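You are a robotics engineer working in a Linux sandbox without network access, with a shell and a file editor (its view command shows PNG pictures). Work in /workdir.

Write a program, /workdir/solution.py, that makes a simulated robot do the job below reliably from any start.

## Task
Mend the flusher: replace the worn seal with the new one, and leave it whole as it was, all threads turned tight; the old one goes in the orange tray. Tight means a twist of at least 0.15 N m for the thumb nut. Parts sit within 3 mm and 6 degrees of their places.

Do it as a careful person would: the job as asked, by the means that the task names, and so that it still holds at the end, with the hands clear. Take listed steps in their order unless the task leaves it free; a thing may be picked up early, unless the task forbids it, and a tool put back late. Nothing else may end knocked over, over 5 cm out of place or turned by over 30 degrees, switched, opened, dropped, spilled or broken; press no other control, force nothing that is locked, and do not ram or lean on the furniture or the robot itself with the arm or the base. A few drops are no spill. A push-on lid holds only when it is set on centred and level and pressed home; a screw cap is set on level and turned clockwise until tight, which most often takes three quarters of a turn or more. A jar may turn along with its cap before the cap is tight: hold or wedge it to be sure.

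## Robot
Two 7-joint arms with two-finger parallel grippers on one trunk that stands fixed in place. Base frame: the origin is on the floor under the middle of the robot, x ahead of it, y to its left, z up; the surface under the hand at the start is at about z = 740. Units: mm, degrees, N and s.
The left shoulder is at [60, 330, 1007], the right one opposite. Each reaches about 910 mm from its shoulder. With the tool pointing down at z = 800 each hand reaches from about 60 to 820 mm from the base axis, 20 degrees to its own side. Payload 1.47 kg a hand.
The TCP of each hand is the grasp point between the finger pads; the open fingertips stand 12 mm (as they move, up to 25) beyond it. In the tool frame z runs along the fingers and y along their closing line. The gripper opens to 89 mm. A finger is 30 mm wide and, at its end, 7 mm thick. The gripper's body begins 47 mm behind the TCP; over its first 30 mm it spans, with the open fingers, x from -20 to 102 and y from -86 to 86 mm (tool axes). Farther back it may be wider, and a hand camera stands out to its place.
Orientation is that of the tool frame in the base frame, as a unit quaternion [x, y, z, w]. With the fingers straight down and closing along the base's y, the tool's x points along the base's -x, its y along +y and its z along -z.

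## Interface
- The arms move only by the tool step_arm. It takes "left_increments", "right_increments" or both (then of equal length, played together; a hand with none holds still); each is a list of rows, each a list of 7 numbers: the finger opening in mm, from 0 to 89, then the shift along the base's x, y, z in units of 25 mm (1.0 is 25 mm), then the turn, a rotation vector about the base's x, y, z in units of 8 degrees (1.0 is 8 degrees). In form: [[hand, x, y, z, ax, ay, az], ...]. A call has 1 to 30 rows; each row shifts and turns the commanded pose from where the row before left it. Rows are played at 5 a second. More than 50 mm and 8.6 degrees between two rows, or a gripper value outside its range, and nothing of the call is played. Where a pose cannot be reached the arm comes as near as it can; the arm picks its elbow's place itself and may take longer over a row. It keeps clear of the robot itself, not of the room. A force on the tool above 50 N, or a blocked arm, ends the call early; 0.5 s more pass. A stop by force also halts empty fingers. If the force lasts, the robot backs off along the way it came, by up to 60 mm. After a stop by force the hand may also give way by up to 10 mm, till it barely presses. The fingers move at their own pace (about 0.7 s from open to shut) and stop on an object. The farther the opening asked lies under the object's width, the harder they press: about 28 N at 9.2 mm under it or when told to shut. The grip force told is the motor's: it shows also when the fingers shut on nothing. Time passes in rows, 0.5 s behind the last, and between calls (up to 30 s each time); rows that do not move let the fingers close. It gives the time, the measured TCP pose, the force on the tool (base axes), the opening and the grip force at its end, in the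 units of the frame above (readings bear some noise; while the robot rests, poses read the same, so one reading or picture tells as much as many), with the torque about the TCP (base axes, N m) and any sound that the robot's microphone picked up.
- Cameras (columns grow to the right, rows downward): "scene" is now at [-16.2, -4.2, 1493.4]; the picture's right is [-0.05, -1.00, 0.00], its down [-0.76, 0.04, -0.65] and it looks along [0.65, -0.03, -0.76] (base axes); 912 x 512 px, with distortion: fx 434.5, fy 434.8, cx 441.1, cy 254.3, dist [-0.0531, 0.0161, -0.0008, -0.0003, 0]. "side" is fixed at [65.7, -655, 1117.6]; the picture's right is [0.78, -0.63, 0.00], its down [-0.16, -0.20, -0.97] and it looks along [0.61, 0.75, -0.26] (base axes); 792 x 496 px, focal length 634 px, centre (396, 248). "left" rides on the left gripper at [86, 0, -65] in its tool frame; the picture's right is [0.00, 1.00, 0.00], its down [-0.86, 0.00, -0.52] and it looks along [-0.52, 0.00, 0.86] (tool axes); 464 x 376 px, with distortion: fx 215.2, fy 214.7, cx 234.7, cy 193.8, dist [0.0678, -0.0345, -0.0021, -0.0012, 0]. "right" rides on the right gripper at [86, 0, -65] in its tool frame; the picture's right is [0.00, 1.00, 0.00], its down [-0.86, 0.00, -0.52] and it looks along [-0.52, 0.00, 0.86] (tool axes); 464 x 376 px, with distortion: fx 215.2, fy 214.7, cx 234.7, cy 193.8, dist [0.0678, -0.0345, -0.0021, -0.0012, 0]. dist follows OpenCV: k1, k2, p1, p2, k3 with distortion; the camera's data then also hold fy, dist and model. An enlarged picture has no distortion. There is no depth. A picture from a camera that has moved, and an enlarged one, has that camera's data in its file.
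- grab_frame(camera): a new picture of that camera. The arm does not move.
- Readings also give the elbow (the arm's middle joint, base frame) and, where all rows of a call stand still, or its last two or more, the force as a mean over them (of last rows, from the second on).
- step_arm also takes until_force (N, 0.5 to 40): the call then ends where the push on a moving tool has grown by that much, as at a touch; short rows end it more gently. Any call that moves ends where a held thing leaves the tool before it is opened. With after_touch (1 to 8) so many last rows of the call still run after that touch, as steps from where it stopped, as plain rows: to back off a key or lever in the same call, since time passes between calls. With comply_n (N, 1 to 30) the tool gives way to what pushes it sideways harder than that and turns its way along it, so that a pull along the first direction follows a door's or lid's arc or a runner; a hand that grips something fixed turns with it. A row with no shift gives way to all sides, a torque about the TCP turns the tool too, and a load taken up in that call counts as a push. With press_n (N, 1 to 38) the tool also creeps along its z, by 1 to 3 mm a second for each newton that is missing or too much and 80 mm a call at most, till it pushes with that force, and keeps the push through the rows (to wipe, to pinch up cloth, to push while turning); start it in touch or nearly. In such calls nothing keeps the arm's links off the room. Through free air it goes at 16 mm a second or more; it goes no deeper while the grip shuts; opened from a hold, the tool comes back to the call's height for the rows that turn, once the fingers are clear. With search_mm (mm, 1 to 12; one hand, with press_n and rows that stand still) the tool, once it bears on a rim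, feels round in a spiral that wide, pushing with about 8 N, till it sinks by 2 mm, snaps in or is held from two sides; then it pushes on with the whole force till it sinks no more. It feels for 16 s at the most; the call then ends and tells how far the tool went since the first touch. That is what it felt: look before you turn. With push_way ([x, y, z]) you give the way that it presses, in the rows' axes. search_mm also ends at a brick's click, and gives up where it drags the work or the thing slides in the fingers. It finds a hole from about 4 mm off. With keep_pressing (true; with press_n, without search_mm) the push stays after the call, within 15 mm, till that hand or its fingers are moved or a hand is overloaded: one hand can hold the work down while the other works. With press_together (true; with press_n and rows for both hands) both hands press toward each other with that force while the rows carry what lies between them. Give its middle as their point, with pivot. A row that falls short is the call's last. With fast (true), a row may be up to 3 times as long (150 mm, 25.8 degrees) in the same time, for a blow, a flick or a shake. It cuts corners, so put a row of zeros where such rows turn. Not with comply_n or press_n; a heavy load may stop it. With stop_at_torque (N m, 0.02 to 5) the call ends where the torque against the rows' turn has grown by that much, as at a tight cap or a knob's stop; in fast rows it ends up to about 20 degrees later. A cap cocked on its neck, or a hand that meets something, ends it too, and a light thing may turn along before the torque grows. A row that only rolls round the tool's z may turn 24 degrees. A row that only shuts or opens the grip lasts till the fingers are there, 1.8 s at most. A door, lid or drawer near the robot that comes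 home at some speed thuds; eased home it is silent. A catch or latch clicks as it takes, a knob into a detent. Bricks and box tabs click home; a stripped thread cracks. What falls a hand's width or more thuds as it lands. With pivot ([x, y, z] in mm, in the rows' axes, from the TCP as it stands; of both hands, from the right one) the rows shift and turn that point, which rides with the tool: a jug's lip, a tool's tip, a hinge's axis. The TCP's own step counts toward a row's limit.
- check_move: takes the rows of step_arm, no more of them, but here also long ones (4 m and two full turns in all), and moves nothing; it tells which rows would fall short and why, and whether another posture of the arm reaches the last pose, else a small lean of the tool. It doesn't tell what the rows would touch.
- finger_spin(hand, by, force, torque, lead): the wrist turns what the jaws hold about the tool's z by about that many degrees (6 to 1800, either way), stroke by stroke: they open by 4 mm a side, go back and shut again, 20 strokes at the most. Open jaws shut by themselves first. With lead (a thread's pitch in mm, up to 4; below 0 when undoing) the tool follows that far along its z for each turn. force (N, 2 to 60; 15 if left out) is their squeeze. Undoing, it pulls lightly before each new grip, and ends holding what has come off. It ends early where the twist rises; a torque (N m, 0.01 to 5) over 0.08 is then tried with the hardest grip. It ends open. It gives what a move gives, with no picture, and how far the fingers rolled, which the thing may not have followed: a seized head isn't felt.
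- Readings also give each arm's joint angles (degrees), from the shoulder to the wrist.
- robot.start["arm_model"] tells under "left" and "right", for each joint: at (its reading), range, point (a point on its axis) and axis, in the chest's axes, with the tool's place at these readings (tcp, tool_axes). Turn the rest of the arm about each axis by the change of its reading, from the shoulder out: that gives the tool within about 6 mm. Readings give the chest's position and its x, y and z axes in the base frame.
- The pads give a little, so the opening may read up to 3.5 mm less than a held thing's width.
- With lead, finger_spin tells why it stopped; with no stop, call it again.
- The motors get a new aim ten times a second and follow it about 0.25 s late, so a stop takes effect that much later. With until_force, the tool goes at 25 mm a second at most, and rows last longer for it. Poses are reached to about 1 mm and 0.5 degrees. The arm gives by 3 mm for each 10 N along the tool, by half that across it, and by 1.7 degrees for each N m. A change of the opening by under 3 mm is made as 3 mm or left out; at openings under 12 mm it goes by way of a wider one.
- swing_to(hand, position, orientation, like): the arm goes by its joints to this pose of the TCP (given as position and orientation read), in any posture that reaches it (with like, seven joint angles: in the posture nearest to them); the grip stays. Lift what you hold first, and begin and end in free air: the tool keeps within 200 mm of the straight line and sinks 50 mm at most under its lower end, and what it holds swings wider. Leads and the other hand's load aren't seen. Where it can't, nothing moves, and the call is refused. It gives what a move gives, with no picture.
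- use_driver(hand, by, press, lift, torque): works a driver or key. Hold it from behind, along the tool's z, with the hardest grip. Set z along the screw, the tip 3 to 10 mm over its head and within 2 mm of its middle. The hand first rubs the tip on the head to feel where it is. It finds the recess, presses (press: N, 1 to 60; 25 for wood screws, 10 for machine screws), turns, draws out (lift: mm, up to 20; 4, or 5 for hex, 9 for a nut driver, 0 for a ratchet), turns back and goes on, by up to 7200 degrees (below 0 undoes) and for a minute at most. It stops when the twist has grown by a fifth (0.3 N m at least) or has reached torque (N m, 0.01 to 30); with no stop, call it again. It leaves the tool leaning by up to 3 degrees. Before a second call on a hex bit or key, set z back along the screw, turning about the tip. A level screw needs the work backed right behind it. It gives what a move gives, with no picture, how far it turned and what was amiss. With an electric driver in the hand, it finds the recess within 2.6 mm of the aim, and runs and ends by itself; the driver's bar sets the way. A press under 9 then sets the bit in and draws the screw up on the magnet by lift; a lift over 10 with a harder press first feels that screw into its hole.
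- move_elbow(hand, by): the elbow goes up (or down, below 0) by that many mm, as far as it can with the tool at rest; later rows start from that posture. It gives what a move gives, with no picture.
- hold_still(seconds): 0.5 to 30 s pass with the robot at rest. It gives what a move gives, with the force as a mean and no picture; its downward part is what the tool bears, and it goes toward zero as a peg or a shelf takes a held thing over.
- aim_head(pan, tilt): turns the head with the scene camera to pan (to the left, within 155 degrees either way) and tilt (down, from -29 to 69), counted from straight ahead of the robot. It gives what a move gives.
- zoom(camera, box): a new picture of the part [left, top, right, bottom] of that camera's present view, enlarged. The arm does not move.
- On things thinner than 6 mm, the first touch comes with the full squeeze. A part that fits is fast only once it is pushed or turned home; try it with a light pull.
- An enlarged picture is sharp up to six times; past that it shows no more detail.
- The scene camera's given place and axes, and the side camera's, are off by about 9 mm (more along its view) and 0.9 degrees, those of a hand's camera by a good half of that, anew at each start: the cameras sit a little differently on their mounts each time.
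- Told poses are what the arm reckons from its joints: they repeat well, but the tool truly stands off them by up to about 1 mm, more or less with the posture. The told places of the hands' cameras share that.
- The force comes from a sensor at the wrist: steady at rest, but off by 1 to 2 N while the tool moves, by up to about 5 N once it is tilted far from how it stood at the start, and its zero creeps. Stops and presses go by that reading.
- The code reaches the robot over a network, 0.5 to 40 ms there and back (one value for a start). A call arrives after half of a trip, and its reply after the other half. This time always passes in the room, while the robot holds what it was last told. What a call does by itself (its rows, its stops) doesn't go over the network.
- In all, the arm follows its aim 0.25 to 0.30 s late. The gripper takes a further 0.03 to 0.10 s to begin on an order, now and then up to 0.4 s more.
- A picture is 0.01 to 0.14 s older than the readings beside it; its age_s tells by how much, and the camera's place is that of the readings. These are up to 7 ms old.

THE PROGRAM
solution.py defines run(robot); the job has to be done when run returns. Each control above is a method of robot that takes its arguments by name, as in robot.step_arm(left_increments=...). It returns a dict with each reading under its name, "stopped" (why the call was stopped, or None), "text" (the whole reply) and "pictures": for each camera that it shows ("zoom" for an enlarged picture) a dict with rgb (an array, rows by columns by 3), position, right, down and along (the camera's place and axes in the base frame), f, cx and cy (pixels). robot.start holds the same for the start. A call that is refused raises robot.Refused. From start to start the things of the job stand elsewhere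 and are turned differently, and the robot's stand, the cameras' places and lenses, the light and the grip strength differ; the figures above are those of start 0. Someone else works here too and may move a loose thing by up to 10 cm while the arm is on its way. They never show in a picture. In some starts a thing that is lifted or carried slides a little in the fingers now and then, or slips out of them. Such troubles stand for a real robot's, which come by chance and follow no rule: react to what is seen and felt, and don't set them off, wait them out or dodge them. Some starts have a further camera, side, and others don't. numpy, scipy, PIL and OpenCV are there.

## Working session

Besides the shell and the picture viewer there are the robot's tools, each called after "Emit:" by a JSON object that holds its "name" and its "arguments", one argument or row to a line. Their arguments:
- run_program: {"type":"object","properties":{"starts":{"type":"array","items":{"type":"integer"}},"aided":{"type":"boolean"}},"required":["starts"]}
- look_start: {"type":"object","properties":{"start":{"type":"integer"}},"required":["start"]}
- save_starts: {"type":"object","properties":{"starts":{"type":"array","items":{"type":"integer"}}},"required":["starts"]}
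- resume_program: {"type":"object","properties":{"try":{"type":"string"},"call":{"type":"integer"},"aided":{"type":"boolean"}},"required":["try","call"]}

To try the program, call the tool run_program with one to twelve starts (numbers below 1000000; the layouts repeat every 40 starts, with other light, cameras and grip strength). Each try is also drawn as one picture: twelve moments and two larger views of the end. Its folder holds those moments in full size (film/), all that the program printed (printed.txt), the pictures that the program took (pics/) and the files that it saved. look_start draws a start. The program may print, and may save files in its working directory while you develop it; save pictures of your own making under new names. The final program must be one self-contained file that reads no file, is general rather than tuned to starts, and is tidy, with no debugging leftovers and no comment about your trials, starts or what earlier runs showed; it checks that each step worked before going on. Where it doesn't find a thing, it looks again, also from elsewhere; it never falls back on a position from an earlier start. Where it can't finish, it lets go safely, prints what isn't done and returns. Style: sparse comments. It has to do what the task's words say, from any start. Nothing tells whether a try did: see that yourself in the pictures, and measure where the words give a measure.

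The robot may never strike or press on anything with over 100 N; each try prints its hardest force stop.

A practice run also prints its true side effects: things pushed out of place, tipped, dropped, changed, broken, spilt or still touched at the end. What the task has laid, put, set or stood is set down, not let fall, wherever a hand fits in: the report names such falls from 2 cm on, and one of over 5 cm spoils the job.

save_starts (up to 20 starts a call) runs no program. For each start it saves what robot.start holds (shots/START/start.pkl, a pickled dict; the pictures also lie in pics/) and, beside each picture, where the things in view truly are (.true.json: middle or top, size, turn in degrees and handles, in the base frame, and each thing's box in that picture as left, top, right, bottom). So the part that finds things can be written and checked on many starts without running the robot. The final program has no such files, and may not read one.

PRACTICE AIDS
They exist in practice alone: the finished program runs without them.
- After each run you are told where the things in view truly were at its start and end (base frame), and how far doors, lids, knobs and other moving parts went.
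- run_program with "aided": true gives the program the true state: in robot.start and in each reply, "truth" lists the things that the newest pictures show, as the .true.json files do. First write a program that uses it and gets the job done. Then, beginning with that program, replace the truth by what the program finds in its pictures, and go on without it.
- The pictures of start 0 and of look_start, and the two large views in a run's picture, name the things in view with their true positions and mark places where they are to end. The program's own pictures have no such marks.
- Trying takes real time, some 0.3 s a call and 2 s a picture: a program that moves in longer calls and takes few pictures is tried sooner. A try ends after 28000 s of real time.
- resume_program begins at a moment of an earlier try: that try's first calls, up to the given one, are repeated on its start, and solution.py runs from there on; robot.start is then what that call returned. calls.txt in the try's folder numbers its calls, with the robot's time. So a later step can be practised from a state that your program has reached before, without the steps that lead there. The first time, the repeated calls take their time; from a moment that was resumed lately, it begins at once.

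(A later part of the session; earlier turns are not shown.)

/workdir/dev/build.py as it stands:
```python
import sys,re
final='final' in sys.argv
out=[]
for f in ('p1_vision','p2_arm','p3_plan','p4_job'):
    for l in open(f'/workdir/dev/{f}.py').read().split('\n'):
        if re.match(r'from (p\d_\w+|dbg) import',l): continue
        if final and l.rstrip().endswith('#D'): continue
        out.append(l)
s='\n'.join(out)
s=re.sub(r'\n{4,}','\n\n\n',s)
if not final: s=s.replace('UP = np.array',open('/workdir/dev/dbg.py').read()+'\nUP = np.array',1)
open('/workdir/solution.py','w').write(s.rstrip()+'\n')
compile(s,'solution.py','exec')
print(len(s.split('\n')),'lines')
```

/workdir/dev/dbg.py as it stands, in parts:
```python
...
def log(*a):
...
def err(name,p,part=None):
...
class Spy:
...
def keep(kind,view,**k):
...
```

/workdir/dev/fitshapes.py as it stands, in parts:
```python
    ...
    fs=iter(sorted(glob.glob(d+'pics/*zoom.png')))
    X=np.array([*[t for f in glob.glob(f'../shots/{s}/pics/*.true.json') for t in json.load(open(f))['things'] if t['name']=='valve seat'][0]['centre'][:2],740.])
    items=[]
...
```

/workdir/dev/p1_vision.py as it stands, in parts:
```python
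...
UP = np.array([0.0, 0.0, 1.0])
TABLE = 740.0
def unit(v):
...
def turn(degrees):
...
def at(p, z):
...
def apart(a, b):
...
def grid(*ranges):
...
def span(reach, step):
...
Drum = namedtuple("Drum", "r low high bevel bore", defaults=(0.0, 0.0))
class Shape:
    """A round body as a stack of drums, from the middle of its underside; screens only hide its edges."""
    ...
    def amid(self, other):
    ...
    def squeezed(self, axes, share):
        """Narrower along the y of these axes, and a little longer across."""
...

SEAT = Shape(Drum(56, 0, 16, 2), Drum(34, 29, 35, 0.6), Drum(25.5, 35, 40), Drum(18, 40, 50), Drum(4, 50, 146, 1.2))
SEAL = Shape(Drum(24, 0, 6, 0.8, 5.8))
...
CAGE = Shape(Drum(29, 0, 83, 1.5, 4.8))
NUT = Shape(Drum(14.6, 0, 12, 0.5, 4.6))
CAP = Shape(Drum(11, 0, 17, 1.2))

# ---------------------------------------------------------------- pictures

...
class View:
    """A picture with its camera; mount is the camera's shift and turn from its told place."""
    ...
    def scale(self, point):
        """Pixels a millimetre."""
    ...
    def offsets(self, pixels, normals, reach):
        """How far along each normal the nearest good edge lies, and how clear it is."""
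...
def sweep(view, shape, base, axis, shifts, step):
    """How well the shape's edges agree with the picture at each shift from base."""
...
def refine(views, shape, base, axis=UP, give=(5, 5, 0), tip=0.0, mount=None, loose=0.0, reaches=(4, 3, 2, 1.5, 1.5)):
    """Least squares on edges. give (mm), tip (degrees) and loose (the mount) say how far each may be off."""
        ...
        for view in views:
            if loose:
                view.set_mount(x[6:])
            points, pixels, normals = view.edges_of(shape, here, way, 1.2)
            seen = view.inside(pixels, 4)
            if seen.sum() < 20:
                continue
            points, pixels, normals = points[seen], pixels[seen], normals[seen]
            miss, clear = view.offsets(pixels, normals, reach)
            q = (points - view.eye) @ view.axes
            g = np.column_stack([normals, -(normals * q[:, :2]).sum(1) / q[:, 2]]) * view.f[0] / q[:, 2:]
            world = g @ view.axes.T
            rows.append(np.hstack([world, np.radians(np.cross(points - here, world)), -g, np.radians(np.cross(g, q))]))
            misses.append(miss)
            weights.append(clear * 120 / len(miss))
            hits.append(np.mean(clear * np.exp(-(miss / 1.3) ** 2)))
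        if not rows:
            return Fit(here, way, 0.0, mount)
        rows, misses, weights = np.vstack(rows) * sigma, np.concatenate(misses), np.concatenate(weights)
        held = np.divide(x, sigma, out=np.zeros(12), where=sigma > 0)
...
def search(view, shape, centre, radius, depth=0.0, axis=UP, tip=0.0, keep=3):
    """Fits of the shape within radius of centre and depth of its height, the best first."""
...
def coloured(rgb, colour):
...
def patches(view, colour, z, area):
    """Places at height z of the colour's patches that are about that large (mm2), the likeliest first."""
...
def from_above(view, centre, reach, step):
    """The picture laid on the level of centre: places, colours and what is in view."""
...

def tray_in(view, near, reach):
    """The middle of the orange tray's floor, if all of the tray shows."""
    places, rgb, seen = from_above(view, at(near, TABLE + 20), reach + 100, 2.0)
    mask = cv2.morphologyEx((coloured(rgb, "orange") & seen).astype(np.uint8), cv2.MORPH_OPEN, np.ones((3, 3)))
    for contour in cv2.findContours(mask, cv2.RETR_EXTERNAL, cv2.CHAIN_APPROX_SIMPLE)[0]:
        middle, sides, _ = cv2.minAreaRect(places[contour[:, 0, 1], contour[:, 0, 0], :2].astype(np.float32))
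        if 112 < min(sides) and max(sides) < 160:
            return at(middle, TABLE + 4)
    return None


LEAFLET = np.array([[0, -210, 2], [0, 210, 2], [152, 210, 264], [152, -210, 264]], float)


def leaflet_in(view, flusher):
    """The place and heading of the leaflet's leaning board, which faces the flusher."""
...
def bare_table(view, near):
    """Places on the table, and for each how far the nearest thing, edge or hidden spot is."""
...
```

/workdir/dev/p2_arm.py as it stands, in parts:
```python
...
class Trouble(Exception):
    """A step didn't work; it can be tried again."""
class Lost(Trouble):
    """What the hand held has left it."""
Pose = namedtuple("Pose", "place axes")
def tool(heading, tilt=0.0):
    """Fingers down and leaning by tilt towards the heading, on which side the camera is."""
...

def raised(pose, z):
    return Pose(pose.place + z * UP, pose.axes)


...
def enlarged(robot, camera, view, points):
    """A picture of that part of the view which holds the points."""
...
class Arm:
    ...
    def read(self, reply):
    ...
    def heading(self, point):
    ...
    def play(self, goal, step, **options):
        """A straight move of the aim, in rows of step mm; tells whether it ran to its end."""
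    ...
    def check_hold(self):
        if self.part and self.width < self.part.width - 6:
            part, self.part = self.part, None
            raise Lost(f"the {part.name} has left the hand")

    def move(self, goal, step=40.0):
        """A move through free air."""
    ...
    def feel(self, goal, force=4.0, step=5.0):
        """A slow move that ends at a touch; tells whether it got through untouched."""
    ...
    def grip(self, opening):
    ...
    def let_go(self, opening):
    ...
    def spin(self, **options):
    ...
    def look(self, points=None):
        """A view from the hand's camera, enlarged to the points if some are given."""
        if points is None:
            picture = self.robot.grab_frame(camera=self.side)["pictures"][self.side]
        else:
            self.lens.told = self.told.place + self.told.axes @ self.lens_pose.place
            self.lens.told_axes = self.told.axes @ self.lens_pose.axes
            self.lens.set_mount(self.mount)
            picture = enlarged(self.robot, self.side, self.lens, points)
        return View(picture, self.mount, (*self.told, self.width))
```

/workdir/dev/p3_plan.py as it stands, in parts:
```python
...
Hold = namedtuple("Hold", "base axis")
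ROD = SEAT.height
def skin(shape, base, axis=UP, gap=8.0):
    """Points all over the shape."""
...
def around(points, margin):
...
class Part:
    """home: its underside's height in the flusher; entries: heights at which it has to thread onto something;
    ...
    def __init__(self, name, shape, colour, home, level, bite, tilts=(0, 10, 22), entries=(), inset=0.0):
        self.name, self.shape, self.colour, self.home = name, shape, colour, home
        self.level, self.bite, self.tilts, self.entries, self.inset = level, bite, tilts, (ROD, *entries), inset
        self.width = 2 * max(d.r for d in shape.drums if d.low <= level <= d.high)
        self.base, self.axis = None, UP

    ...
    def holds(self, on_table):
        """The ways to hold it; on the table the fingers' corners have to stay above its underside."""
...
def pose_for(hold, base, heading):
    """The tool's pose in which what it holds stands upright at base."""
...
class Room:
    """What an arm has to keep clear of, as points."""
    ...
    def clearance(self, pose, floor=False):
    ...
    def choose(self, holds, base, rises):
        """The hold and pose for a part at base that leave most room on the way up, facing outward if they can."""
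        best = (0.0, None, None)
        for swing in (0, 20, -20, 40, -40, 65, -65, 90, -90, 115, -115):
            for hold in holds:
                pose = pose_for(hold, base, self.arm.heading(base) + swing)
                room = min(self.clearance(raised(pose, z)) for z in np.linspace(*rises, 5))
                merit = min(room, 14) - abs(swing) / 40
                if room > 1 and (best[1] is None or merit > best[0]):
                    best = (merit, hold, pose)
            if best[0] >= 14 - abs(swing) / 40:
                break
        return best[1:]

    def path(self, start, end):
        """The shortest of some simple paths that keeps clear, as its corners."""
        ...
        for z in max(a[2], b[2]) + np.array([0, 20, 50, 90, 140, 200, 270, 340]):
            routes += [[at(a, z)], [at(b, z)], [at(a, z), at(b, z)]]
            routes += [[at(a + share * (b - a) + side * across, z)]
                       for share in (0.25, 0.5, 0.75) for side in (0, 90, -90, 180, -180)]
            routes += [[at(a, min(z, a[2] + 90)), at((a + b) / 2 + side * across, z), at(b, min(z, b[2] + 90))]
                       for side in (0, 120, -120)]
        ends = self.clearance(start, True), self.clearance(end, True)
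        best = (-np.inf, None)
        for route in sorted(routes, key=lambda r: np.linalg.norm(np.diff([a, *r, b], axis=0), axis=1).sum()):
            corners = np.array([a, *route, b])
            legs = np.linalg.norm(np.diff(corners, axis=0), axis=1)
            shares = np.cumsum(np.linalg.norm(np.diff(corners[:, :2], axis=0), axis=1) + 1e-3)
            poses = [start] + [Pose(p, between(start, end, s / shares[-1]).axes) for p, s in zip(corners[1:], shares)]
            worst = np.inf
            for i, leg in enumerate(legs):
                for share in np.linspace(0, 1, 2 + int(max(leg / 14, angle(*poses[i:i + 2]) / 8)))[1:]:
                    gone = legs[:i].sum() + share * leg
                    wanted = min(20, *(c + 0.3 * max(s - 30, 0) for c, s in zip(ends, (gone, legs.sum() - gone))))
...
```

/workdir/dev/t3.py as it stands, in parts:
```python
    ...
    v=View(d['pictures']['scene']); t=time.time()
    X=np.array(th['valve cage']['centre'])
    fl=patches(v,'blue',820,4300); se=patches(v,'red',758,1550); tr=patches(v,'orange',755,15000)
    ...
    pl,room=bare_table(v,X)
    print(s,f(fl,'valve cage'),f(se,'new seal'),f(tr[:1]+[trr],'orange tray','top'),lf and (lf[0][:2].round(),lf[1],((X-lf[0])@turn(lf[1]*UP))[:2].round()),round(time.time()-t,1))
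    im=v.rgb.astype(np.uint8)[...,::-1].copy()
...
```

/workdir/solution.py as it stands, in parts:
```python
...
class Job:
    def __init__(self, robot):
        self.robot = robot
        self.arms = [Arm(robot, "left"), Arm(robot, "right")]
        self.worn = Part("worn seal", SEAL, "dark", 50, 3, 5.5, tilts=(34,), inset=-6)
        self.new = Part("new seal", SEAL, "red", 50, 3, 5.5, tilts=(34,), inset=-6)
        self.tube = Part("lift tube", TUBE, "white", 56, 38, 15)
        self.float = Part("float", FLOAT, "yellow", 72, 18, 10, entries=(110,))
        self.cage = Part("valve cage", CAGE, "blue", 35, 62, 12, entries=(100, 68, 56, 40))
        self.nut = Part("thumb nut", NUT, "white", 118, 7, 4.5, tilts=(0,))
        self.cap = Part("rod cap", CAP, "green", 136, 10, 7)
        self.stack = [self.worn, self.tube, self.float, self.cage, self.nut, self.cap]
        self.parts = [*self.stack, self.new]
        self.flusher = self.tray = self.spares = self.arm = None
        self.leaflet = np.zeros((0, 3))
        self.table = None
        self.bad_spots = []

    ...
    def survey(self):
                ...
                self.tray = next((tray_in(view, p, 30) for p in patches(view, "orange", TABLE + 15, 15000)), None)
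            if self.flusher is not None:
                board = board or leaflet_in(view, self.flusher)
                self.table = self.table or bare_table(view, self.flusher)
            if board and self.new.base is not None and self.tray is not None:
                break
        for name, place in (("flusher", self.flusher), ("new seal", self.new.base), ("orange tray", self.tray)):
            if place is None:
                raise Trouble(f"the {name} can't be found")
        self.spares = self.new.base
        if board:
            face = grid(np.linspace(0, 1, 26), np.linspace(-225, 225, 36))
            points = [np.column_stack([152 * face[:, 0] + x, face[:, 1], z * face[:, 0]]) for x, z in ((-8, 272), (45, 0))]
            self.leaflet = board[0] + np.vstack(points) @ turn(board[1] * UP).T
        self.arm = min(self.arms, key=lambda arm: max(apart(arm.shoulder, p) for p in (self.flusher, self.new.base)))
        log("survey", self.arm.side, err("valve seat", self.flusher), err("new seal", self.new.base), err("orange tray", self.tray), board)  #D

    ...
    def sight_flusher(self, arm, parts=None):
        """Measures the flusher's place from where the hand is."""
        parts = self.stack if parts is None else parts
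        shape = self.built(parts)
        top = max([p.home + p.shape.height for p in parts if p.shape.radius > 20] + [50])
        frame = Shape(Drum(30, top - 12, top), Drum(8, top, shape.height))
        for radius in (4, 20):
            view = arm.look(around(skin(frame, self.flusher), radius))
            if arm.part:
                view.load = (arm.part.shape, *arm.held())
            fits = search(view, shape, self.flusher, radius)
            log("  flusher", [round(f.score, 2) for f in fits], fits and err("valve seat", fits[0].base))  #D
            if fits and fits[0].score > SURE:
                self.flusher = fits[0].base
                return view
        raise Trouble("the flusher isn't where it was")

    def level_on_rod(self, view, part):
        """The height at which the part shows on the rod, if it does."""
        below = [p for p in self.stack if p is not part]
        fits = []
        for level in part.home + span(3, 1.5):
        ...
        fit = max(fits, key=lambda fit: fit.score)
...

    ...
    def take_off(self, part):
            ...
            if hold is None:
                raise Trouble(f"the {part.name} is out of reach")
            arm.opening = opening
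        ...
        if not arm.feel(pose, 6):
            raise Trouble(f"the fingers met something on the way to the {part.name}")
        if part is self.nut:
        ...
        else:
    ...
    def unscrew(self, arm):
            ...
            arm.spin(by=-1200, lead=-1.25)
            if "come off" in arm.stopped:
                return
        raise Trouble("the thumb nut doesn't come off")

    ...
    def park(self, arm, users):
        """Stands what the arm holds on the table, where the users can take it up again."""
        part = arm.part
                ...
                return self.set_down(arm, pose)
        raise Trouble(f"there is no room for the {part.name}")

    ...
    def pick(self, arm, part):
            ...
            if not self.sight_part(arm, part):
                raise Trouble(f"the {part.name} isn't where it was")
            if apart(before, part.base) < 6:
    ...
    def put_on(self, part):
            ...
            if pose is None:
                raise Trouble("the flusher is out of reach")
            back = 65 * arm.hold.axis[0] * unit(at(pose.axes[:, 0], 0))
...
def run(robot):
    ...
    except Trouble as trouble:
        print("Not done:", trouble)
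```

```bash
cd /workdir/dev; python3 - <<'EOF'
s=open('p1_vision.py').read()
a=s.index("SEAT = Shape("); b=s.index("NUT = Shape(")
s=s[:a]+'''SEAT = Shape(Drum(56, 0, 18, 2), Drum(34.7, 31, 35), Drum(25.25, 35, 41, 1.7), Drum(16, 41, 50), Drum(4, 50, 146, 1.2))
SEAL = Shape(Drum(24, 0, 6, 0.9, 5.9))
TUBE = Shape(Drum(22, 0, 4), Drum(16, 4, 16), Drum(12, 16, 54, 1.2, 4.9))
FLOAT = Shape(Drum(22, 0, 28, 2, 12.75))
CAGE = Shape(Drum(29, 0, 83, 1.25, 4.8))
'''+s[b:]
s=s.replace('''            miss, clear = view.offsets(pixels, normals, reach)
''','''            zoom = max(1.0, 0.2 * view.scale(here + shape.height / 2 * way))
            miss, clear = view.offsets(pixels, normals, reach * zoom)
            miss = miss / zoom
''').replace("* view.f[0] / q[:, 2:]\n","* view.f[0] / q[:, 2:] / zoom\n")
a=s.index("def tray_in("); b=s.index("LEAFLET = ")
s=s[:a]+'''def tray_in(view, near, reach):
    """The middle of what shows of the orange tray, at its floor, and whether that is all of it."""
    places, rgb, seen = from_above(view, at(near, TABLE + 20), reach + 100, 2.0)
    mask = cv2.morphologyEx((coloured(rgb, "orange") & seen).astype(np.uint8), cv2.MORPH_OPEN, np.ones((4, 4)))
    _, labels, stats, _ = cv2.connectedComponentsWithStats(mask)
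    points = places[(mask > 0) & (stats[labels, 4] > 100)][:, :2]
    if len(points) < 400:
        return None, False
    points = points[np.linalg.norm(points - np.median(points, axis=0), axis=1) < 135]
    middle, sides, _ = cv2.minAreaRect(points.astype(np.float32))
    return at(middle, TABLE + 4), 110 < min(sides) and max(sides) < 160


'''+s[b:]
open('p1_vision.py','w').write(s)

s=open('p3_plan.py').read()
s=s.replace('''        for route in sorted(routes, key=lambda r: np.linalg.norm(np.diff([a, *r, b], axis=0), axis=1).sum()):
''','''
        def cost(route):
            legs = np.diff([a, *route, b], axis=0)
            slanting = np.minimum(np.linalg.norm(legs[:, :2], axis=1), np.abs(legs[:, 2]))
            return np.linalg.norm(legs, axis=1).sum() + np.maximum(slanting - 25, 0).sum()

        for route in sorted(routes, key=cost):
''')
s=s.replace("self.base, self.axis = None, UP","self.base, self.axis, self.rests = None, UP, home\n        self.headroom = shape.height - level + bite")
s=s.replace("for swing in (0, 20, -20, 40, -40, 65, -65, 90, -90, 115, -115):","for swing in (0, 20, -20, 40, -40, 65, -65, 90, -90):")
open('p3_plan.py','w').write(s)

s=open('p2_arm.py').read()
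s=s.replace('''        if self.part and self.width < self.part.width - 6:
''','''        if self.part and self.width < self.part.width - 8:
''').replace("self.part, None\n","self.part, None\n            part.base, part.last_seen = None, self.held()[0]\n")
open('p2_arm.py','w').write(s)
EOF
cat > p4_job.py <<'EOF'
from p3_plan import *  #D
from dbg import log, err, Spy, keep  #D


# ---------------------------------------------------------------- the job

SURE = 0.38
TRAY = Shape(Drum(92, 0, 25))
PITCH, THREAD, STROKE, TWIST = 1.25, 8.0, 150.0, 0.25
HOPS = [r * np.array([np.cos(a), np.sin(a), 0]) for r, n in ((0, 1), (0.9, 5), (1.8, 8))
        for a in r + np.linspace(0, 2 * np.pi, n, endpoint=False)]


class Job:
    def __init__(self, robot):
        self.robot = robot
        self.arms = [Arm(robot, "left"), Arm(robot, "right")]
        self.worn = Part("worn seal", SEAL, "dark", 50, 3, 5.5, tilts=(34, 44), inset=-6)
        self.new = Part("new seal", SEAL, "red", 50, 3, 5.5, tilts=(34, 44), inset=-6)
        self.tube = Part("lift tube", TUBE, "white", 56, 38, 15)
        self.float = Part("float", FLOAT, "yellow", 72, 18, 10, entries=(110,))
        self.cage = Part("valve cage", CAGE, "blue", 35, 62, 12, entries=(100, 68))
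        self.nut = Part("thumb nut", NUT, "white", 118, 7, 4.5, tilts=(0,))
        self.cap = Part("rod cap", CAP, "green", 136, 10, 7)
        self.wanted = [self.new, self.tube, self.float, self.cage, self.nut, self.cap]
        self.stack = [self.worn, *self.wanted[1:]]
        self.parts = [self.worn, *self.wanted]
        self.flusher = self.tray = self.spares = self.arm = self.table = None
        self.leaflet = np.zeros((0, 3))
        self.bad_spots = []
        self.discarded = False
        self.fastened = set()

    def other(self, arm):
        return self.arms[arm is self.arms[0]]

    def built(self, but=None):
        return sum((p.shape.raised(p.rests) for p in self.stack if p is not but), SEAT)

    def loose(self):
        held = [arm.part for arm in self.arms]
        return [p for p in self.parts if p not in self.stack and p not in held]

    def things(self, but=()):
        points = [self.leaflet] + [skin(p.shape, p.base, p.axis) for p in self.loose()
                                   if p not in but and p.base is not None]
        if "flusher" not in but:
            points.append(skin(self.built(), self.flusher))
        for name, place in (("tray", self.tray), ("spares", self.spares)):
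            if name not in but:
                points.append(skin(TRAY, at(place, TABLE), gap=12.0))
        return points

    def room(self, arm, but=(), opening=None):
        other = self.other(arm)
        balls = other.balls(other.told, 89)
        ways = unit(grid(*[[-1, 0, 1]] * 3))
        return Room(arm, self.things(but) + [(balls[:, None, :3] + balls[:, None, 3:] * ways).reshape(-1, 3)], opening)

    def travel(self, arm, goal):
        for pose in self.room(arm).path(arm.aim, goal):
            arm.move(pose, 28.0 if arm.part else 42.0)

    def aside(self, arm):
        place = arm.shoulder + [270, np.sign(arm.shoulder[1]) * 120, 125]
        return Pose(place, tool(arm.heading(place)))

    def give_way(self, arm):
        if np.linalg.norm(arm.aim.place - self.aside(arm).place) > 20:
            self.travel(arm, self.aside(arm))

    # ------------------------------------------------------------ finding things

    def head_view(self, pan, tilt=50.0):
        self.robot.aim_head(pan=float(pan), tilt=float(tilt))
        return View(self.robot.grab_frame(camera="scene")["pictures"]["scene"])

    def survey(self):
        for arm in sorted(self.arms, key=lambda arm: -abs(arm.told.place[1])):
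            goal = self.aside(arm)
            if arm.aim.place[2] < goal.place[2] - 10:
                arm.play(Pose(at(arm.aim.place, goal.place[2]), arm.aim.axes), 40.0)
            arm.swing(goal)
        board = None
        for pan, tilt in ((0, 48), (15, 42), (-15, 42), (30, 55), (-30, 55)):
            view = self.head_view(pan, tilt)
            if self.flusher is None:
                self.flusher = next((at(p, TABLE) for p in patches(view, "blue", TABLE + 80, 4300)), None)
            if self.new.base is None:
                self.new.base = next((p - 4 * UP for p in patches(view, "red", TABLE + 18, 1550)), None)
            if self.tray is None:
                trays = (tray_in(view, p, 30) for p in patches(view, "orange", TABLE + 15, 15000))
                self.tray = next((place for place, whole in trays if whole), None)
            if self.flusher is not None:
                board = board or leaflet_in(view, self.flusher)
                self.table = self.table or bare_table(view, self.flusher)
            if board and self.new.base is not None and self.tray is not None:
                break
        for name, place in (("flusher", self.flusher), ("new seal", self.new.base), ("orange tray", self.tray)):
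            if place is None:
                raise Trouble(f"the {name} can't be found")
        self.spares = self.new.base
        if board:
            face = grid(np.linspace(0, 1, 26), np.linspace(-225, 225, 36))
            points = [np.column_stack([152 * face[:, 0] + x, face[:, 1], z * face[:, 0]]) for x, z in ((-8, 272), (45, 0))]
            self.leaflet = board[0] + np.vstack(points) @ turn(board[1] * UP).T
        self.arm = min(self.arms, key=lambda arm: max(apart(arm.shoulder, p) for p in (self.flusher, self.new.base)))
        log("survey", self.arm.side, err("valve seat", self.flusher), err("new seal", self.new.base), err("orange tray", self.tray), board)  #D

    def calibrate(self, arm, shape, guess):
        """Works out how the camera sits on the hand from several views of one thing; gives that thing's place."""
        arm.grip(89)
        views, places = [], []
        for swing, height, radius in ((0, 80, 50), (50, 35, 16), (-50, 35, 16), (0, 35, 16)):
            poses = (Pose(guess + (shape.height + height) * UP, tool(arm.heading(guess), tilt) @ turn([0, 0, swing]))
                     for tilt in (0, 10, 20, 32))
            pose = next((pose for pose in poses if self.room(arm).clearance(pose) > 8), None)
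            if pose is None:
                continue
            self.travel(arm, pose)
            points = skin(shape, guess)
            for reach in (radius, 130):
                view = arm.look(around(points[points[:, 2] > guess[2] + shape.height - 70], reach))
                fits = search(view, shape, guess, reach, depth=14)
                log("cal", swing, reach, [(f.base - guess, round(f.score, 2)) for f in fits[:1]])  #D
                if fits and fits[0].score > SURE:
                    if apart(fits[0].base, guess) > 25:
                        views, places = [], []
                    views.append(view)
                    places.append(fits[0].base)
                    guess = at(fits[0].base, guess[2])
                    break
        if len(views) >= 3:
            rows = np.vstack([np.hstack([np.eye(3)[:, :2], -view.axes]) for view in views])
            solved = np.linalg.lstsq(rows, (np.array(places) - guess).ravel(), rcond=None)[0]
            fit = refine(views, shape, guess + at(solved, 0), mount=arm.mount + np.append(solved[2:], np.zeros(3)),
                         loose=1.0, reaches=(7, 6, 5, 4, 3, 2, 1.5, 1.5))
            log("mount", fit.mount, round(fit.score, 2), err("valve seat" if shape is not SEAL else "worn seal", fit.base))  #D
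            if fit.score > SURE:
                arm.mount, arm.calibrated = fit.mount, True
                return fit.base
        return guess

    def sight_flusher(self, arm, unsure=None):
        """Measures the flusher's place from where the hand is; gives the view."""
        shape = self.built(unsure)
        top = max([p.rests + p.shape.height for p in self.stack if p.shape.radius > 20] + [50])
        frame = Shape(Drum(34, top - 12, top), Drum(8, top, self.built().height))
        for radius in (4, 25, 125):
            view = arm.look(around(skin(frame, self.flusher), radius))
            fits = search(view, shape, self.flusher, radius)
            log("  flusher", radius, [round(f.score, 2) for f in fits], fits and err("valve seat", fits[0].base))  #D
            if fits and fits[0].score > SURE:
                self.flusher = fits[0].base
                return view
        raise Trouble("the flusher isn't where it was")

    def sight_rod(self, arm):
        """The parts have play on the rod, so the aim is taken from its tip."""
        tip = Shape(Drum(4, ROD - 12, ROD, 1.2))
        view = arm.look(around(skin(tip, self.flusher), 4))
        fit = search(view, tip.amid(self.built()), self.flusher, 2.0)[0]
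        log("  rod", round(fit.score, 2), fit.base - self.flusher, err("valve seat", fit.base))  #D
        keep("rod", view, base=fit.base)  #D
        if fit.score > SURE and apart(fit.base, self.flusher) < 2.5:
            self.flusher = fit.base

    def level_on_rod(self, view, part):
        """The height at which the part shows on the rod, if it does."""
        levels = np.arange(part.home - 2, ROD + 3, 0.8)
        shapes = [part.shape.amid(self.built(part).raised(-level)) for level in levels]
        scores = [sweep(view, shape, self.flusher + level * UP, UP, grid(*[span(1, 1)] * 2, [0.0]), 0.8).max()
                  for shape, level in zip(shapes, levels)]
        fit = max((refine([view], shapes[i], self.flusher + levels[i] * UP, give=(0.7, 0.7, 2))
                   for i in np.argsort(scores)[-3:]), key=lambda fit: fit.score)
        log("  level", part.name, round(fit.base[2] - TABLE - part.home, 2), round(fit.score, 2))  #D
        return fit.base[2] - TABLE if fit.score > SURE else None

    def sight_part(self, arm, part):
        for radius in (5, 30):
            view = arm.look(around(skin(part.shape, part.base), radius))
            fits = search(view, part.shape, part.base, radius)
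            log("  sight", part.name, radius, [round(f.score, 2) for f in fits], fits and err(part.name, fits[0].base, part))  #D
            if fits and fits[0].score > SURE:
                part.base = fits[0].base
                return True
        return False

    def sight_hold(self, arm):
        """Measures how the part sits in the fingers; tells whether it has slid."""
        part, (place, axes) = arm.part, arm.told
        base, axis = arm.held()
        shape = SEAL.squeezed(axes, arm.width / part.width) if part.shape is SEAL else part.shape
        view = arm.look(around(skin(part.shape, base, axis), 9))
        keep("hold", view, base=base, axis=axis, name=part.name)  #D
        still = refine([view], shape, base, axis, (1, 1, 0.1), 0.1, reaches=(5, 4, 3, 2, 1.5, 1.5))
        shifts = grid(span(13, 0.7), [0.0], span(13, 0.7)) @ axes.T + axes[:, 1] * ((still.base - base) @ axes[:, 1])
        starts = []
        for tilt in span(30, 5):
            way = turn(tilt * axes[:, 1]) @ axis
            middle = base + part.level * (axis - way)
            scores = sweep(view, shape, middle, way, shifts, 0.7)
            starts.append((scores.max(), middle + shifts[scores.argmax()], way))
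        slid = max((refine([view], shape, b, way, (3, 3, 3), 3.0) for _, b, way in sorted(starts, key=lambda s: s[0])[-4:]),
                   key=lambda fit: fit.score)
        fit = slid if slid.score > still.score + 0.12 else still
        log("  hold", part.name, round(still.score, 2), (still.base - base) @ axes, "|", round(slid.score, 2), (slid.base - base) @ axes, np.degrees((slid.axis - axis) @ axes), "SLID" if fit is slid else "", "true", err(part.name, fit.base, part))  #D
        if fit.score > SURE - 0.1:
            arm.hold = Hold((fit.base - place) @ axes, fit.axis @ axes)
        return fit is slid

    def seek(self, part):
        raise Trouble(f"the {part.name} can't be found")

    # ------------------------------------------------------------ taking and setting down

    def close_on(self, arm, part, base, axis=UP):
        arm.grip(part.width - 12)
        hold = Hold((base - arm.told.place) @ arm.told.axes * [1, 0, 1], axis @ arm.told.axes)
        arm.part, arm.hold = part, hold
        log("  grip", part.name, arm.width, arm.force)  #D
        arm.check_hold()

    def over_flusher(self, arm, holds, part, rises, hover, back=0.0):
        """Brings the hand over the flusher and sights it; gives the view and the pose for the part at height 0."""
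        for _ in range(4):
            before = self.flusher
            pose = self.room(arm, ["flusher"], part.width + 16).choose(holds, before, rises)[1]
            if pose is None:
                raise Trouble("the flusher is out of reach")
            self.travel(arm, Pose(pose.place + hover * UP - back * unit(at(pose.axes[:, 0], 0)), pose.axes))
            view = self.sight_flusher(arm, None if arm.part else part)
            if apart(before, self.flusher) < 4:
                if self.cap not in self.stack:
                    self.sight_rod(arm)
                return view, Pose(pose.place + self.flusher - before, pose.axes)
        raise Trouble("the flusher doesn't hold still")

    def over_part(self, part):
        """Opens the hand over the uppermost part on the rod and measures its height."""
        arm = self.arm
        arm.opening = part.width + 16
        hover = self.built().height + 18 - part.level + part.bite
        view, pose = self.over_flusher(arm, part.holds(False), part, (part.rests, ROD + 8), hover)
        level = self.level_on_rod(view, part)
        if level is None:
            self.stack.remove(part)
            part.base, part.last_seen = None, self.flusher
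            raise Lost(f"the {part.name} isn't on the rod")
        part.rests = part.home if abs(level - part.home) < 1.2 else level
        return pose

    def reach_down(self, arm, pose, part):
        arm.move(Pose(at(pose.place, arm.aim.place[2]), pose.axes), 20.0)
        if not arm.feel(pose, 6):
            raise Trouble(f"the fingers met something on the way to the {part.name}")

    def take_off(self, part):
        arm = self.arm
        pose = self.over_part(part)
        self.reach_down(arm, raised(pose, part.rests), part)
        self.fastened.discard(part)
        if part is self.nut:
            self.unscrew(pose)
        else:
            self.close_on(arm, part, self.flusher + part.rests * UP)
        self.stack.remove(part)
        above = Pose(at(arm.aim.place, pose.place[2] + ROD + 9), arm.aim.axes)
        if not any(arm.feel(above, force) for force in ((25, 35) if part is self.cap else (5, 5, 8))):
            self.stack.append(part)
            arm.let_go(part.width + 16)
            raise Trouble(f"the {part.name} sticks on the rod")

    def stroke(self, pose, way, **options):
        """Turns the open hand back, then the nut by one stroke (way 1 is clockwise), about the wrist's middle."""
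        arm, nut = self.arm, self.nut
        for swing in (0, way * STROKE / 2):
            arm.move(Pose(pose.place + nut.rests * UP, turn(swing * UP) @ tool(arm.heading(self.flusher))))
        arm.spin(by=way * STROKE, lead=way * PITCH, **options)
        nut.rests = float(np.clip(nut.rests - way * PITCH * STROKE / 360, nut.home, nut.home + THREAD))

    def unscrew(self, pose):
        arm, nut = self.arm, self.nut
        for _ in range(30):
            if nut.rests >= nut.home + THREAD - 0.3 or "come off" in arm.stopped:
                self.close_on(arm, nut, self.flusher + nut.rests * UP)
                if arm.feel(raised(arm.aim, 7), 3, 1.4):
                    return
                arm.let_go(nut.width + 16)
            self.stroke(pose, -1, force=30)
        raise Trouble("the thumb nut doesn't come off")

    def tighten(self):
        arm, nut = self.arm, self.nut
        pose = self.over_part(nut)
        self.reach_down(arm, raised(pose, nut.rests), nut)
        for _ in range(int((nut.rests - nut.home) / PITCH * 360 / STROKE) + 5):
            self.stroke(pose, 1, torque=TWIST)
            if arm.stopped:
                break
        tight = "rose to the torque" in arm.stopped
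        self.withdraw(arm)
        self.over_part(nut)
        if not tight or nut.rests != nut.home:
            raise Trouble("the thumb nut isn't tight")
        self.fastened.add(nut)

    def withdraw(self, arm):
        """Straight up, till the fingers are above what stands close by."""
        tips = arm.aim.place[2] - 28
        points = np.vstack(self.things())
        close = points[np.linalg.norm((points - arm.aim.place)[:, :2], axis=1) < 50]
        rise = close[:, 2].max(initial=TABLE + 15) + 12 - tips
        if rise > 0 and not arm.feel(raised(arm.aim, rise), 8):
            raise Trouble("the hand is caught")

    def park(self, arm, users):
        """Stands what the arm holds on the table, where the users can take it up again."""
        part = arm.part
        places, edge = self.table
        places, edge = places[edge > 45], edge[edge > 45]
        gaps = cKDTree(np.vstack(self.things() + self.bad_spots)[:, :2]).query(places[:, :2])[0]
        cost = np.linalg.norm(places - self.flusher, axis=1) - 2 * np.minimum(gaps, 90) - np.minimum(edge, 110)
        for user in users:
            cost += 3 * np.maximum(np.linalg.norm((places - user.shoulder)[:, :2], axis=1) - 600, 0)
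        room = self.room(arm, opening=part.width + 16)
        for place in places[gaps > 55][np.argsort(cost[gaps > 55])][:80]:
            pose = room.choose([arm.hold], place, (0, 60))[1]
            if pose is not None and room.clearance(pose) > 15:
                self.travel(arm, raised(pose, 35))
                self.set_down(arm, place)
                return
        raise Trouble(f"there is no room for the {part.name}")

    def set_down(self, arm, place):
        part = arm.part
        self.sight_hold(arm)
        pose = pose_for(arm.hold, place, heading_of(arm.aim))
        arm.move(raised(pose, 30), 20.0)
        touched = not (arm.feel(raised(pose, 11), 4) and arm.feel(raised(pose, -12), 3, 1.2))
        log("  down", part.name, round(arm.aim.place[2] - pose.place[2], 1), arm.force)  #D
        if not touched or arm.aim.place[2] - pose.place[2] > 14:
            self.bad_spots.append(skin(CAP, place))
            raise Trouble(f"there is no flat top under the {part.name}")
        part.base, part.axis = at(arm.held()[0], place[2]), UP
        arm.let_go(part.width + 14)
        arm.move(raised(arm.aim, part.headroom + 25), 15.0)
        if not self.sight_part(arm, part):
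            part.base, part.last_seen = None, place
            raise Lost(f"the {part.name} doesn't stand where it was put")

    def grasp_for(self, arm, part):
        return self.room(arm, [part, "spares", "tray"], part.width + 16).choose(
            part.holds(part.base[2] < TABLE + 8), part.base, (0, part.headroom + 25))[1]

    def pick(self, arm, part):
        self.give_way(self.other(arm))
        if not arm.calibrated:
            part.base = self.calibrate(arm, part.shape, part.base)
            return
        for _ in range(4):
            before, pose = part.base, self.grasp_for(arm, part)
            if pose is None:
                raise Trouble(f"the {part.name} is out of reach")
            arm.opening = part.width + 16
            self.travel(arm, raised(pose, part.headroom + 25))
            if not self.sight_part(arm, part):
                part.base, part.last_seen = None, before
                raise Lost(f"the {part.name} isn't where it was")
            if apart(before, part.base) < 4:
                self.reach_down(arm, Pose(pose.place + part.base - before, pose.axes), part)
                self.close_on(arm, part, part.base)
                arm.move(raised(arm.aim, 30), 10.0)
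                return
        raise Trouble(f"the {part.name} doesn't hold still")

    def discard(self, arm):
        for _ in range(4):
            before = self.tray
            pose = self.room(arm, ["tray"], self.worn.width + 14).choose([arm.hold], before, (8, 90))[1]
            if pose is None:
                self.park(arm, self.arms)
                return
            self.travel(arm, raised(pose, 90))
            place, whole = tray_in(arm.look(), before, 110)
            log("  tray", whole, place is not None and err("orange tray", place))  #D
            if place is None:
                break
            self.tray = place
            if whole and apart(before, place) < 10:
                self.set_down(arm, before)
                place, whole = tray_in(arm.look(), before, 50)
                self.discarded = place is not None and apart(place, self.worn.base) < 40
                return
        raise Trouble("the orange tray isn't where it was")

    # ------------------------------------------------------------ putting on

    def thread(self, arm, pose, entry):
        """Lowers the held part past the height at which it has to find a hole or a shaft; gives the pose that did it."""
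        for hop in HOPS:
            aim = Pose(pose.place + hop, pose.axes)
            arm.feel(raised(aim, entry + 2), 6)
            if arm.feel(raised(aim, entry - 5), 4, 1.2):
                return aim
            level = arm.aim.place[2] - pose.place[2]
            log("   caught", arm.part.name, round(level - entry, 1), hop, arm.told.place - arm.aim.place, arm.force)  #D
            if level < entry - 1.7 and (arm.part is self.cap or arm.feel(raised(aim, entry - 5), 8, 1.2)):
                return aim
            arm.feel(raised(aim, max(level, entry) + 2), 8)
        raise Trouble(f"the {arm.part.name} doesn't go on")

    def put_on(self, part):
        arm = self.arm
        end = part.home + THREAD * (part is self.nut)
        for _ in range(3):
            pose = self.over_flusher(arm, [arm.hold], part, (end, ROD + 12), ROD + 12, part.shape.radius + 10)[1]
            if not self.sight_hold(arm):
                break
        pose = pose_for(arm.hold, self.flusher, heading_of(pose))
        arm.move(raised(pose, ROD + 8), 20.0)
        for entry in part.entries:
            pose = self.thread(arm, pose, entry)
        if part is self.cap:
            arm.feel(raised(pose, end - 12), 22, 1.2)
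        for z, step, force in [(end + 4, 5.0, 5), (end + 4, 2.0, 8), (end + 4, 2.0, 11), (end - 6, 1.2, 4)]:
            if arm.aim.place[2] - pose.place[2] > z + 1 and part is not self.cap:
                arm.feel(raised(pose, z), force, step)
        log("   on", part.name, round(arm.told.place[2] - pose.place[2] - end, 1), arm.force)  #D
        part.rests = end
        self.stack.append(part)
        arm.let_go(part.width + 16)
        self.withdraw(arm)
        self.over_part(part)

    def press_cap(self):
        arm, cap = self.arm, self.cap
        if cap.rests != cap.home:
            pose = raised(self.over_part(cap), cap.level - cap.bite + cap.shape.height)
            arm.grip(0)
            arm.move(raised(pose, cap.rests + 6), 20.0)
            arm.feel(raised(pose, cap.home - 20), 22, 1.2)
            self.withdraw(arm)
            self.over_part(cap)
        if cap.rests != cap.home:
            raise Trouble("the rod cap isn't home")
        self.fastened.add(cap)

    # ------------------------------------------------------------ the order of work

    def step(self):
        """Does the next thing that is due; tells whether there was one."""
        arm = self.arm
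        if arm is None:
            self.survey()
            return True
        holder = next((a for a in self.arms if a.part), None)
        missing = [p for p in self.loose() if p.base is None]
        top = self.stack[-1] if self.stack else None
        in_order = self.stack == self.wanted[:len(self.stack)]
        due = self.wanted[len(self.stack)] if in_order and top is not self.cap else None
        if not arm.calibrated:
            self.flusher = self.calibrate(arm, self.built(), self.flusher)
        elif holder and holder.part is self.worn:
            self.discard(holder)
        elif holder is arm and arm.part is due and self.discarded:
            self.put_on(due)
        elif holder:
            self.park(holder, [arm] if holder is arm else self.arms)
        elif missing:
            self.seek(missing[0])
        elif not in_order:
            self.take_off(top)
        elif not self.discarded:
            self.pick(min(self.arms, key=lambda a: apart(a.shoulder, self.tray)), self.worn)
        elif top is self.nut and top not in self.fastened:
            self.tighten()
        elif top is self.cap and top not in self.fastened:
            self.press_cap()
        elif top and top.rests != top.home:
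            self.take_off(top)
        elif due:
            self.pick(arm, due)
        else:
            return False
        return True

    def work(self):
        troubles = 0
        for _ in range(90):
            try:
                if not self.step():
                    return
            except Trouble as trouble:
                log("TROUBLE", trouble)  #D
                print("Trouble:", trouble)  #D
                troubles += 1
                if troubles > 3:
                    raise
                for arm in self.arms:
                    if not arm.part:
                        self.withdraw(arm)
        raise Trouble("the work doesn't get on")


def run(robot):
    robot = Spy(robot)  #D
    job = Job(robot)
    try:
        job.work()
        for arm in job.arms:
            job.give_way(arm)
    except Trouble as trouble:
        print("Not done:", trouble)
EOF
python3 - <<'EOF'
s=open('p2_arm.py').read()
s=s.replace('''def raised(pose, z):''','''def heading_of(pose):
    return float(np.degrees(np.arctan2(pose.axes[0, 1], -pose.axes[1, 1])))


def raised(pose, z):''')
s=s.replace('''            picture = enlarged(self.robot, self.side, self.lens, points)
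        return View(picture, self.mount, (*self.told, self.width))''','''            picture = enlarged(self.robot, self.side, self.lens, points)
        view = View(picture, self.mount, (*self.told, self.width))
        if self.part:
            view.load = (self.part.shape, *self.held())
        return view''')
open('p2_arm.py','w').write(s)
s=open('p4_job.py').read()
s=s.replace('''        keep("hold", view''','''        view.load = None
        keep("hold", view''')
open('p4_job.py','w').write(s)
EOF
python3 -c "
from p2_arm import *
print(heading_of(Pose(0,tool(37,20))),heading_of(Pose(0,tool(-120,-40))))"
python3 build.py
```

```text
37.0 -119.99999999999999
1287 lines
```

Emit:
{"name": "run_program", "arguments": {
  "starts": [1,3,6,10,13,14],
  "aided": true
}}

```text
start 1: the program ran to its end; ended at 314 s after 114 calls; force stops 0; side effects: none; picture: runs/012_start1/film.png
truly, at the start (base frame, mm): valve seat middle [580.0, 204.0, 813.0], turned -86.0 degrees; new seal middle [621.0, 349.0, 757.0], turned -99.0 degrees; valve cage middle [580.0, 204.0, 816.0], turned -86.0 degrees; thumb nut middle [580.0, 204.0, 864.0], turned -86.0 degrees; rod cap middle [580.0, 204.0, 884.0], turned -86.0 degrees; orange tray top [597.0, -309.0, 744.0], turned -98.0 degrees
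truly, at the end (base frame, mm): valve seat middle [580.0, 204.0, 813.0], turned -86.0 degrees; new seal middle [621.0, 349.0, 757.0], turned -99.0 degrees; valve cage middle [579.0, 204.0, 816.0], turned -86.0 degrees; thumb nut middle [490.0, 90.0, 746.0], turned -90.0 degrees; rod cap middle [449.0, 270.0, 749.0], turned -81.0 degrees; orange tray top [597.0, -309.0, 744.0], turned -98.0 degrees; spares tray middle [621.0, 349.0, 749.0], turned -99.0 degrees; flusher leaflet middle [886.0, 6.0, 873.0], turned -88.0 degrees
truly, parts that move: green mailer left front ear turns from 90 (shut) to 0 (open) degrees: -0 at the start, -0 to -0 on the way, -0 at the end
Trouble: the flusher isn't where it was
Trouble: the flusher isn't where it was
Trouble: the flusher isn't where it was
Trouble: the flusher isn't where it was
Not done: the flusher isn't where it was

start 3: the program ran to its end; ended at 321 s after 123 calls; force stops 0; side effects: none; picture: runs/012_start3/film.png
truly, at the start (base frame, mm): valve seat middle [493.0, -13.0, 813.0], turned -128.0 degrees; new seal middle [712.0, 362.0, 757.0], turned -103.0 degrees; valve cage middle [493.0, -13.0, 816.0], turned -128.0 degrees; thumb nut middle [493.0, -13.0, 864.0], turned -128.0 degrees; rod cap middle [493.0, -13.0, 884.0], turned -128.0 degrees; worn seal middle [493.0, -13.0, 793.0], turned -128.0 degrees; orange tray top [718.0, -264.0, 744.0], turned -111.0 degrees
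truly, at the end (base frame, mm): valve seat middle [493.0, -13.0, 813.0], turned -128.0 degrees; new seal middle [712.0, 362.0, 757.0], turned -103.0 degrees; valve cage middle [493.0, -13.0, 816.0], turned -128.0 degrees; thumb nut middle [511.0, 130.0, 746.0], turned -98.0 degrees; rod cap middle [390.0, 90.0, 749.0], turned -106.0 degrees; worn seal middle [493.0, -13.0, 793.0], turned -128.0 degrees; orange tray top [718.0, -264.0, 744.0], turned -111.0 degrees; scrap tray middle [718.0, -264.0, 752.0], turned -111.0 degrees
Trouble: the flusher isn't where it was
Trouble: the flusher isn't where it was
Trouble: the flusher isn't where it was
Trouble: the flusher isn't where it was
Not done: the flusher isn't where it was

start 6: the program ran to its end; ended at 317 s after 115 calls; force stops 0; side effects: none; picture: runs/012_start6/film.png
truly, at the start (base frame, mm): valve seat middle [547.0, 66.0, 813.0], turned -111.0 degrees; new seal middle [738.0, 477.0, 757.0], turned -103.0 degrees; valve cage middle [547.0, 66.0, 816.0], turned -111.0 degrees; thumb nut middle [547.0, 66.0, 864.0], turned -111.0 degrees; rod cap middle [547.0, 66.0, 884.0], turned -111.0 degrees; worn seal middle [547.0, 66.0, 793.0], turned -111.0 degrees; orange tray top [771.0, -133.0, 744.0], turned -103.0 degrees
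truly, at the end (base frame, mm): valve seat middle [547.0, 66.0, 813.0], turned -111.0 degrees; new seal middle [738.0, 477.0, 757.0], turned -103.0 degrees; valve cage middle [546.0, 66.0, 816.0], turned -111.0 degrees; thumb nut middle [491.0, -71.0, 746.0], turned -112.0 degrees; rod cap middle [471.0, 191.0, 749.0], turned -101.0 degrees; worn seal middle [547.0, 66.0, 793.0], turned -111.0 degrees; orange tray top [771.0, -133.0, 744.0], turned -103.0 degrees; scrap tray middle [771.0, -133.0, 752.0], turned -103.0 degrees
truly, parts that move: green mailer front wall turns from 90 (shut) to 0 (open) degrees: 0 at the start, 0 to 0 on the way, 0 at the end
Trouble: the flusher isn't where it was
Trouble: the flusher isn't where it was
Trouble: the flusher isn't where it was
Trouble: the flusher isn't where it was
Not done: the flusher isn't where it was

start 10: the program ran to its end; ended at 320 s after 117 calls; force stops 0; side effects: none; picture: runs/012_start10/film.png
truly, at the start (base frame, mm): valve seat middle [699.0, -96.0, 813.0], turned 108.0 degrees; new seal middle [742.0, -518.0, 757.0], turned 88.0 degrees; valve cage middle [699.0, -96.0, 816.0], turned 108.0 degrees; thumb nut middle [699.0, -96.0, 864.0], turned 108.0 degrees; rod cap middle [699.0, -96.0, 884.0], turned 108.0 degrees; worn seal middle [699.0, -96.0, 793.0], turned 108.0 degrees; orange tray top [686.0, 122.0, 744.0], turned 100.0 degrees; flusher leaflet middle [443.0, -158.0, 873.0], turned 93.0 degrees; scrap tray middle [686.0, 122.0, 752.0], turned 100.0 degrees
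truly, at the end (base frame, mm): valve seat middle [699.0, -96.0, 813.0], turned 108.0 degrees; new seal middle [742.0, -518.0, 757.0], turned 88.0 degrees; valve cage middle [699.0, -96.0, 816.0], turned 108.0 degrees; thumb nut middle [651.0, -310.0, 746.0], turned 107.0 degrees; rod cap middle [651.0, -231.0, 749.0], turned 98.0 degrees; worn seal middle [699.0, -96.0, 793.0], turned 108.0 degrees; orange tray top [686.0, 122.0, 744.0], turned 100.0 degrees; flusher leaflet middle [443.0, -158.0, 873.0], turned 93.0 degrees; scrap tray middle [686.0, 122.0, 752.0], turned 100.0 degrees; gift tray middle [505.0, -80.0, 556.0], turned 90.0 degrees
Trouble: the flusher isn't where it was
Trouble: the flusher isn't where it was
Trouble: the flusher isn't where it was
Trouble: the flusher isn't where it was
Not done: the flusher isn't where it was

start 13: the program ran to its end; ended at 317 s after 117 calls; force stops 0; side effects: none; picture: runs/012_start13/film.png
truly, at the start (base frame, mm): valve seat middle [656.0, -115.0, 813.0], turned 146.0 degrees; new seal middle [699.0, -523.0, 757.0], turned 97.0 degrees; valve cage middle [656.0, -115.0, 816.0], turned 146.0 degrees; thumb nut middle [656.0, -115.0, 864.0], turned 146.0 degrees; rod cap middle [656.0, -115.0, 884.0], turned 146.0 degrees; worn seal middle [656.0, -115.0, 793.0], turned 146.0 degrees; orange tray top [653.0, 106.0, 744.0], turned 81.0 degrees; flusher leaflet middle [447.0, -141.0, 873.0], turned 89.0 degrees
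truly, at the end (base frame, mm): valve seat middle [656.0, -115.0, 813.0], turned 146.0 degrees; new seal middle [699.0, -523.0, 757.0], turned 97.0 degrees; valve cage middle [656.0, -116.0, 816.0], turned 146.0 degrees; thumb nut middle [630.0, -349.0, 746.0], turned 139.0 degrees; rod cap middle [650.0, -269.0, 749.0], turned 132.0 degrees; worn seal middle [656.0, -115.0, 793.0], turned 146.0 degrees; orange tray top [653.0, 106.0, 744.0], turned 81.0 degrees; flusher leaflet middle [447.0, -141.0, 873.0], turned 89.0 degrees; scrap tray middle [653.0, 106.0, 752.0], turned 81.0 degrees; gift tray middle [505.0, -80.0, 556.0], turned 90.0 degrees; spares tray middle [699.0, -523.0, 749.0], turned 97.0 degrees
Trouble: the flusher isn't where it was
Trouble: the flusher isn't where it was
Trouble: the flusher isn't where it was
Trouble: the flusher isn't where it was
Not done: the flusher isn't where it was

start 14: the program ran to its end; ended at 322 s after 116 calls; force stops 0; side effects: none; picture: runs/012_start14/film.png
truly, at the start (base frame, mm): valve seat middle [643.0, 248.0, 813.0], turned -82.0 degrees; new seal middle [676.0, 409.0, 757.0], turned -73.0 degrees; valve cage middle [643.0, 248.0, 816.0], turned -82.0 degrees; thumb nut middle [643.0, 248.0, 864.0], turned -82.0 degrees; rod cap middle [643.0, 248.0, 884.0], turned -82.0 degrees; worn seal middle [643.0, 248.0, 793.0], turned -82.0 degrees; orange tray top [682.0, -179.0, 744.0], turned -122.0 degrees; spares tray middle [676.0, 409.0, 749.0], turned -73.0 degrees
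truly, at the end (base frame, mm): valve seat middle [642.0, 248.0, 813.0], turned -82.0 degrees; new seal middle [676.0, 409.0, 757.0], turned -73.0 degrees; valve cage middle [642.0, 248.0, 816.0], turned -82.0 degrees; thumb nut middle [519.0, 187.0, 746.0], turned -89.0 degrees; rod cap middle [511.0, 309.0, 749.0], turned -76.0 degrees; worn seal middle [642.0, 248.0, 793.0], turned -82.0 degrees; orange tray top [682.0, -179.0, 744.0], turned -122.0 degrees; spares tray middle [676.0, 409.0, 749.0], turned -73.0 degrees; flusher leaflet middle [968.0, 106.0, 873.0], turned -89.0 degrees
Trouble: the flusher isn't where it was
Trouble: the flusher isn't where it was
Trouble: the flusher isn't where it was
Trouble: the flusher isn't where it was
Not done: the flusher isn't where it was
```

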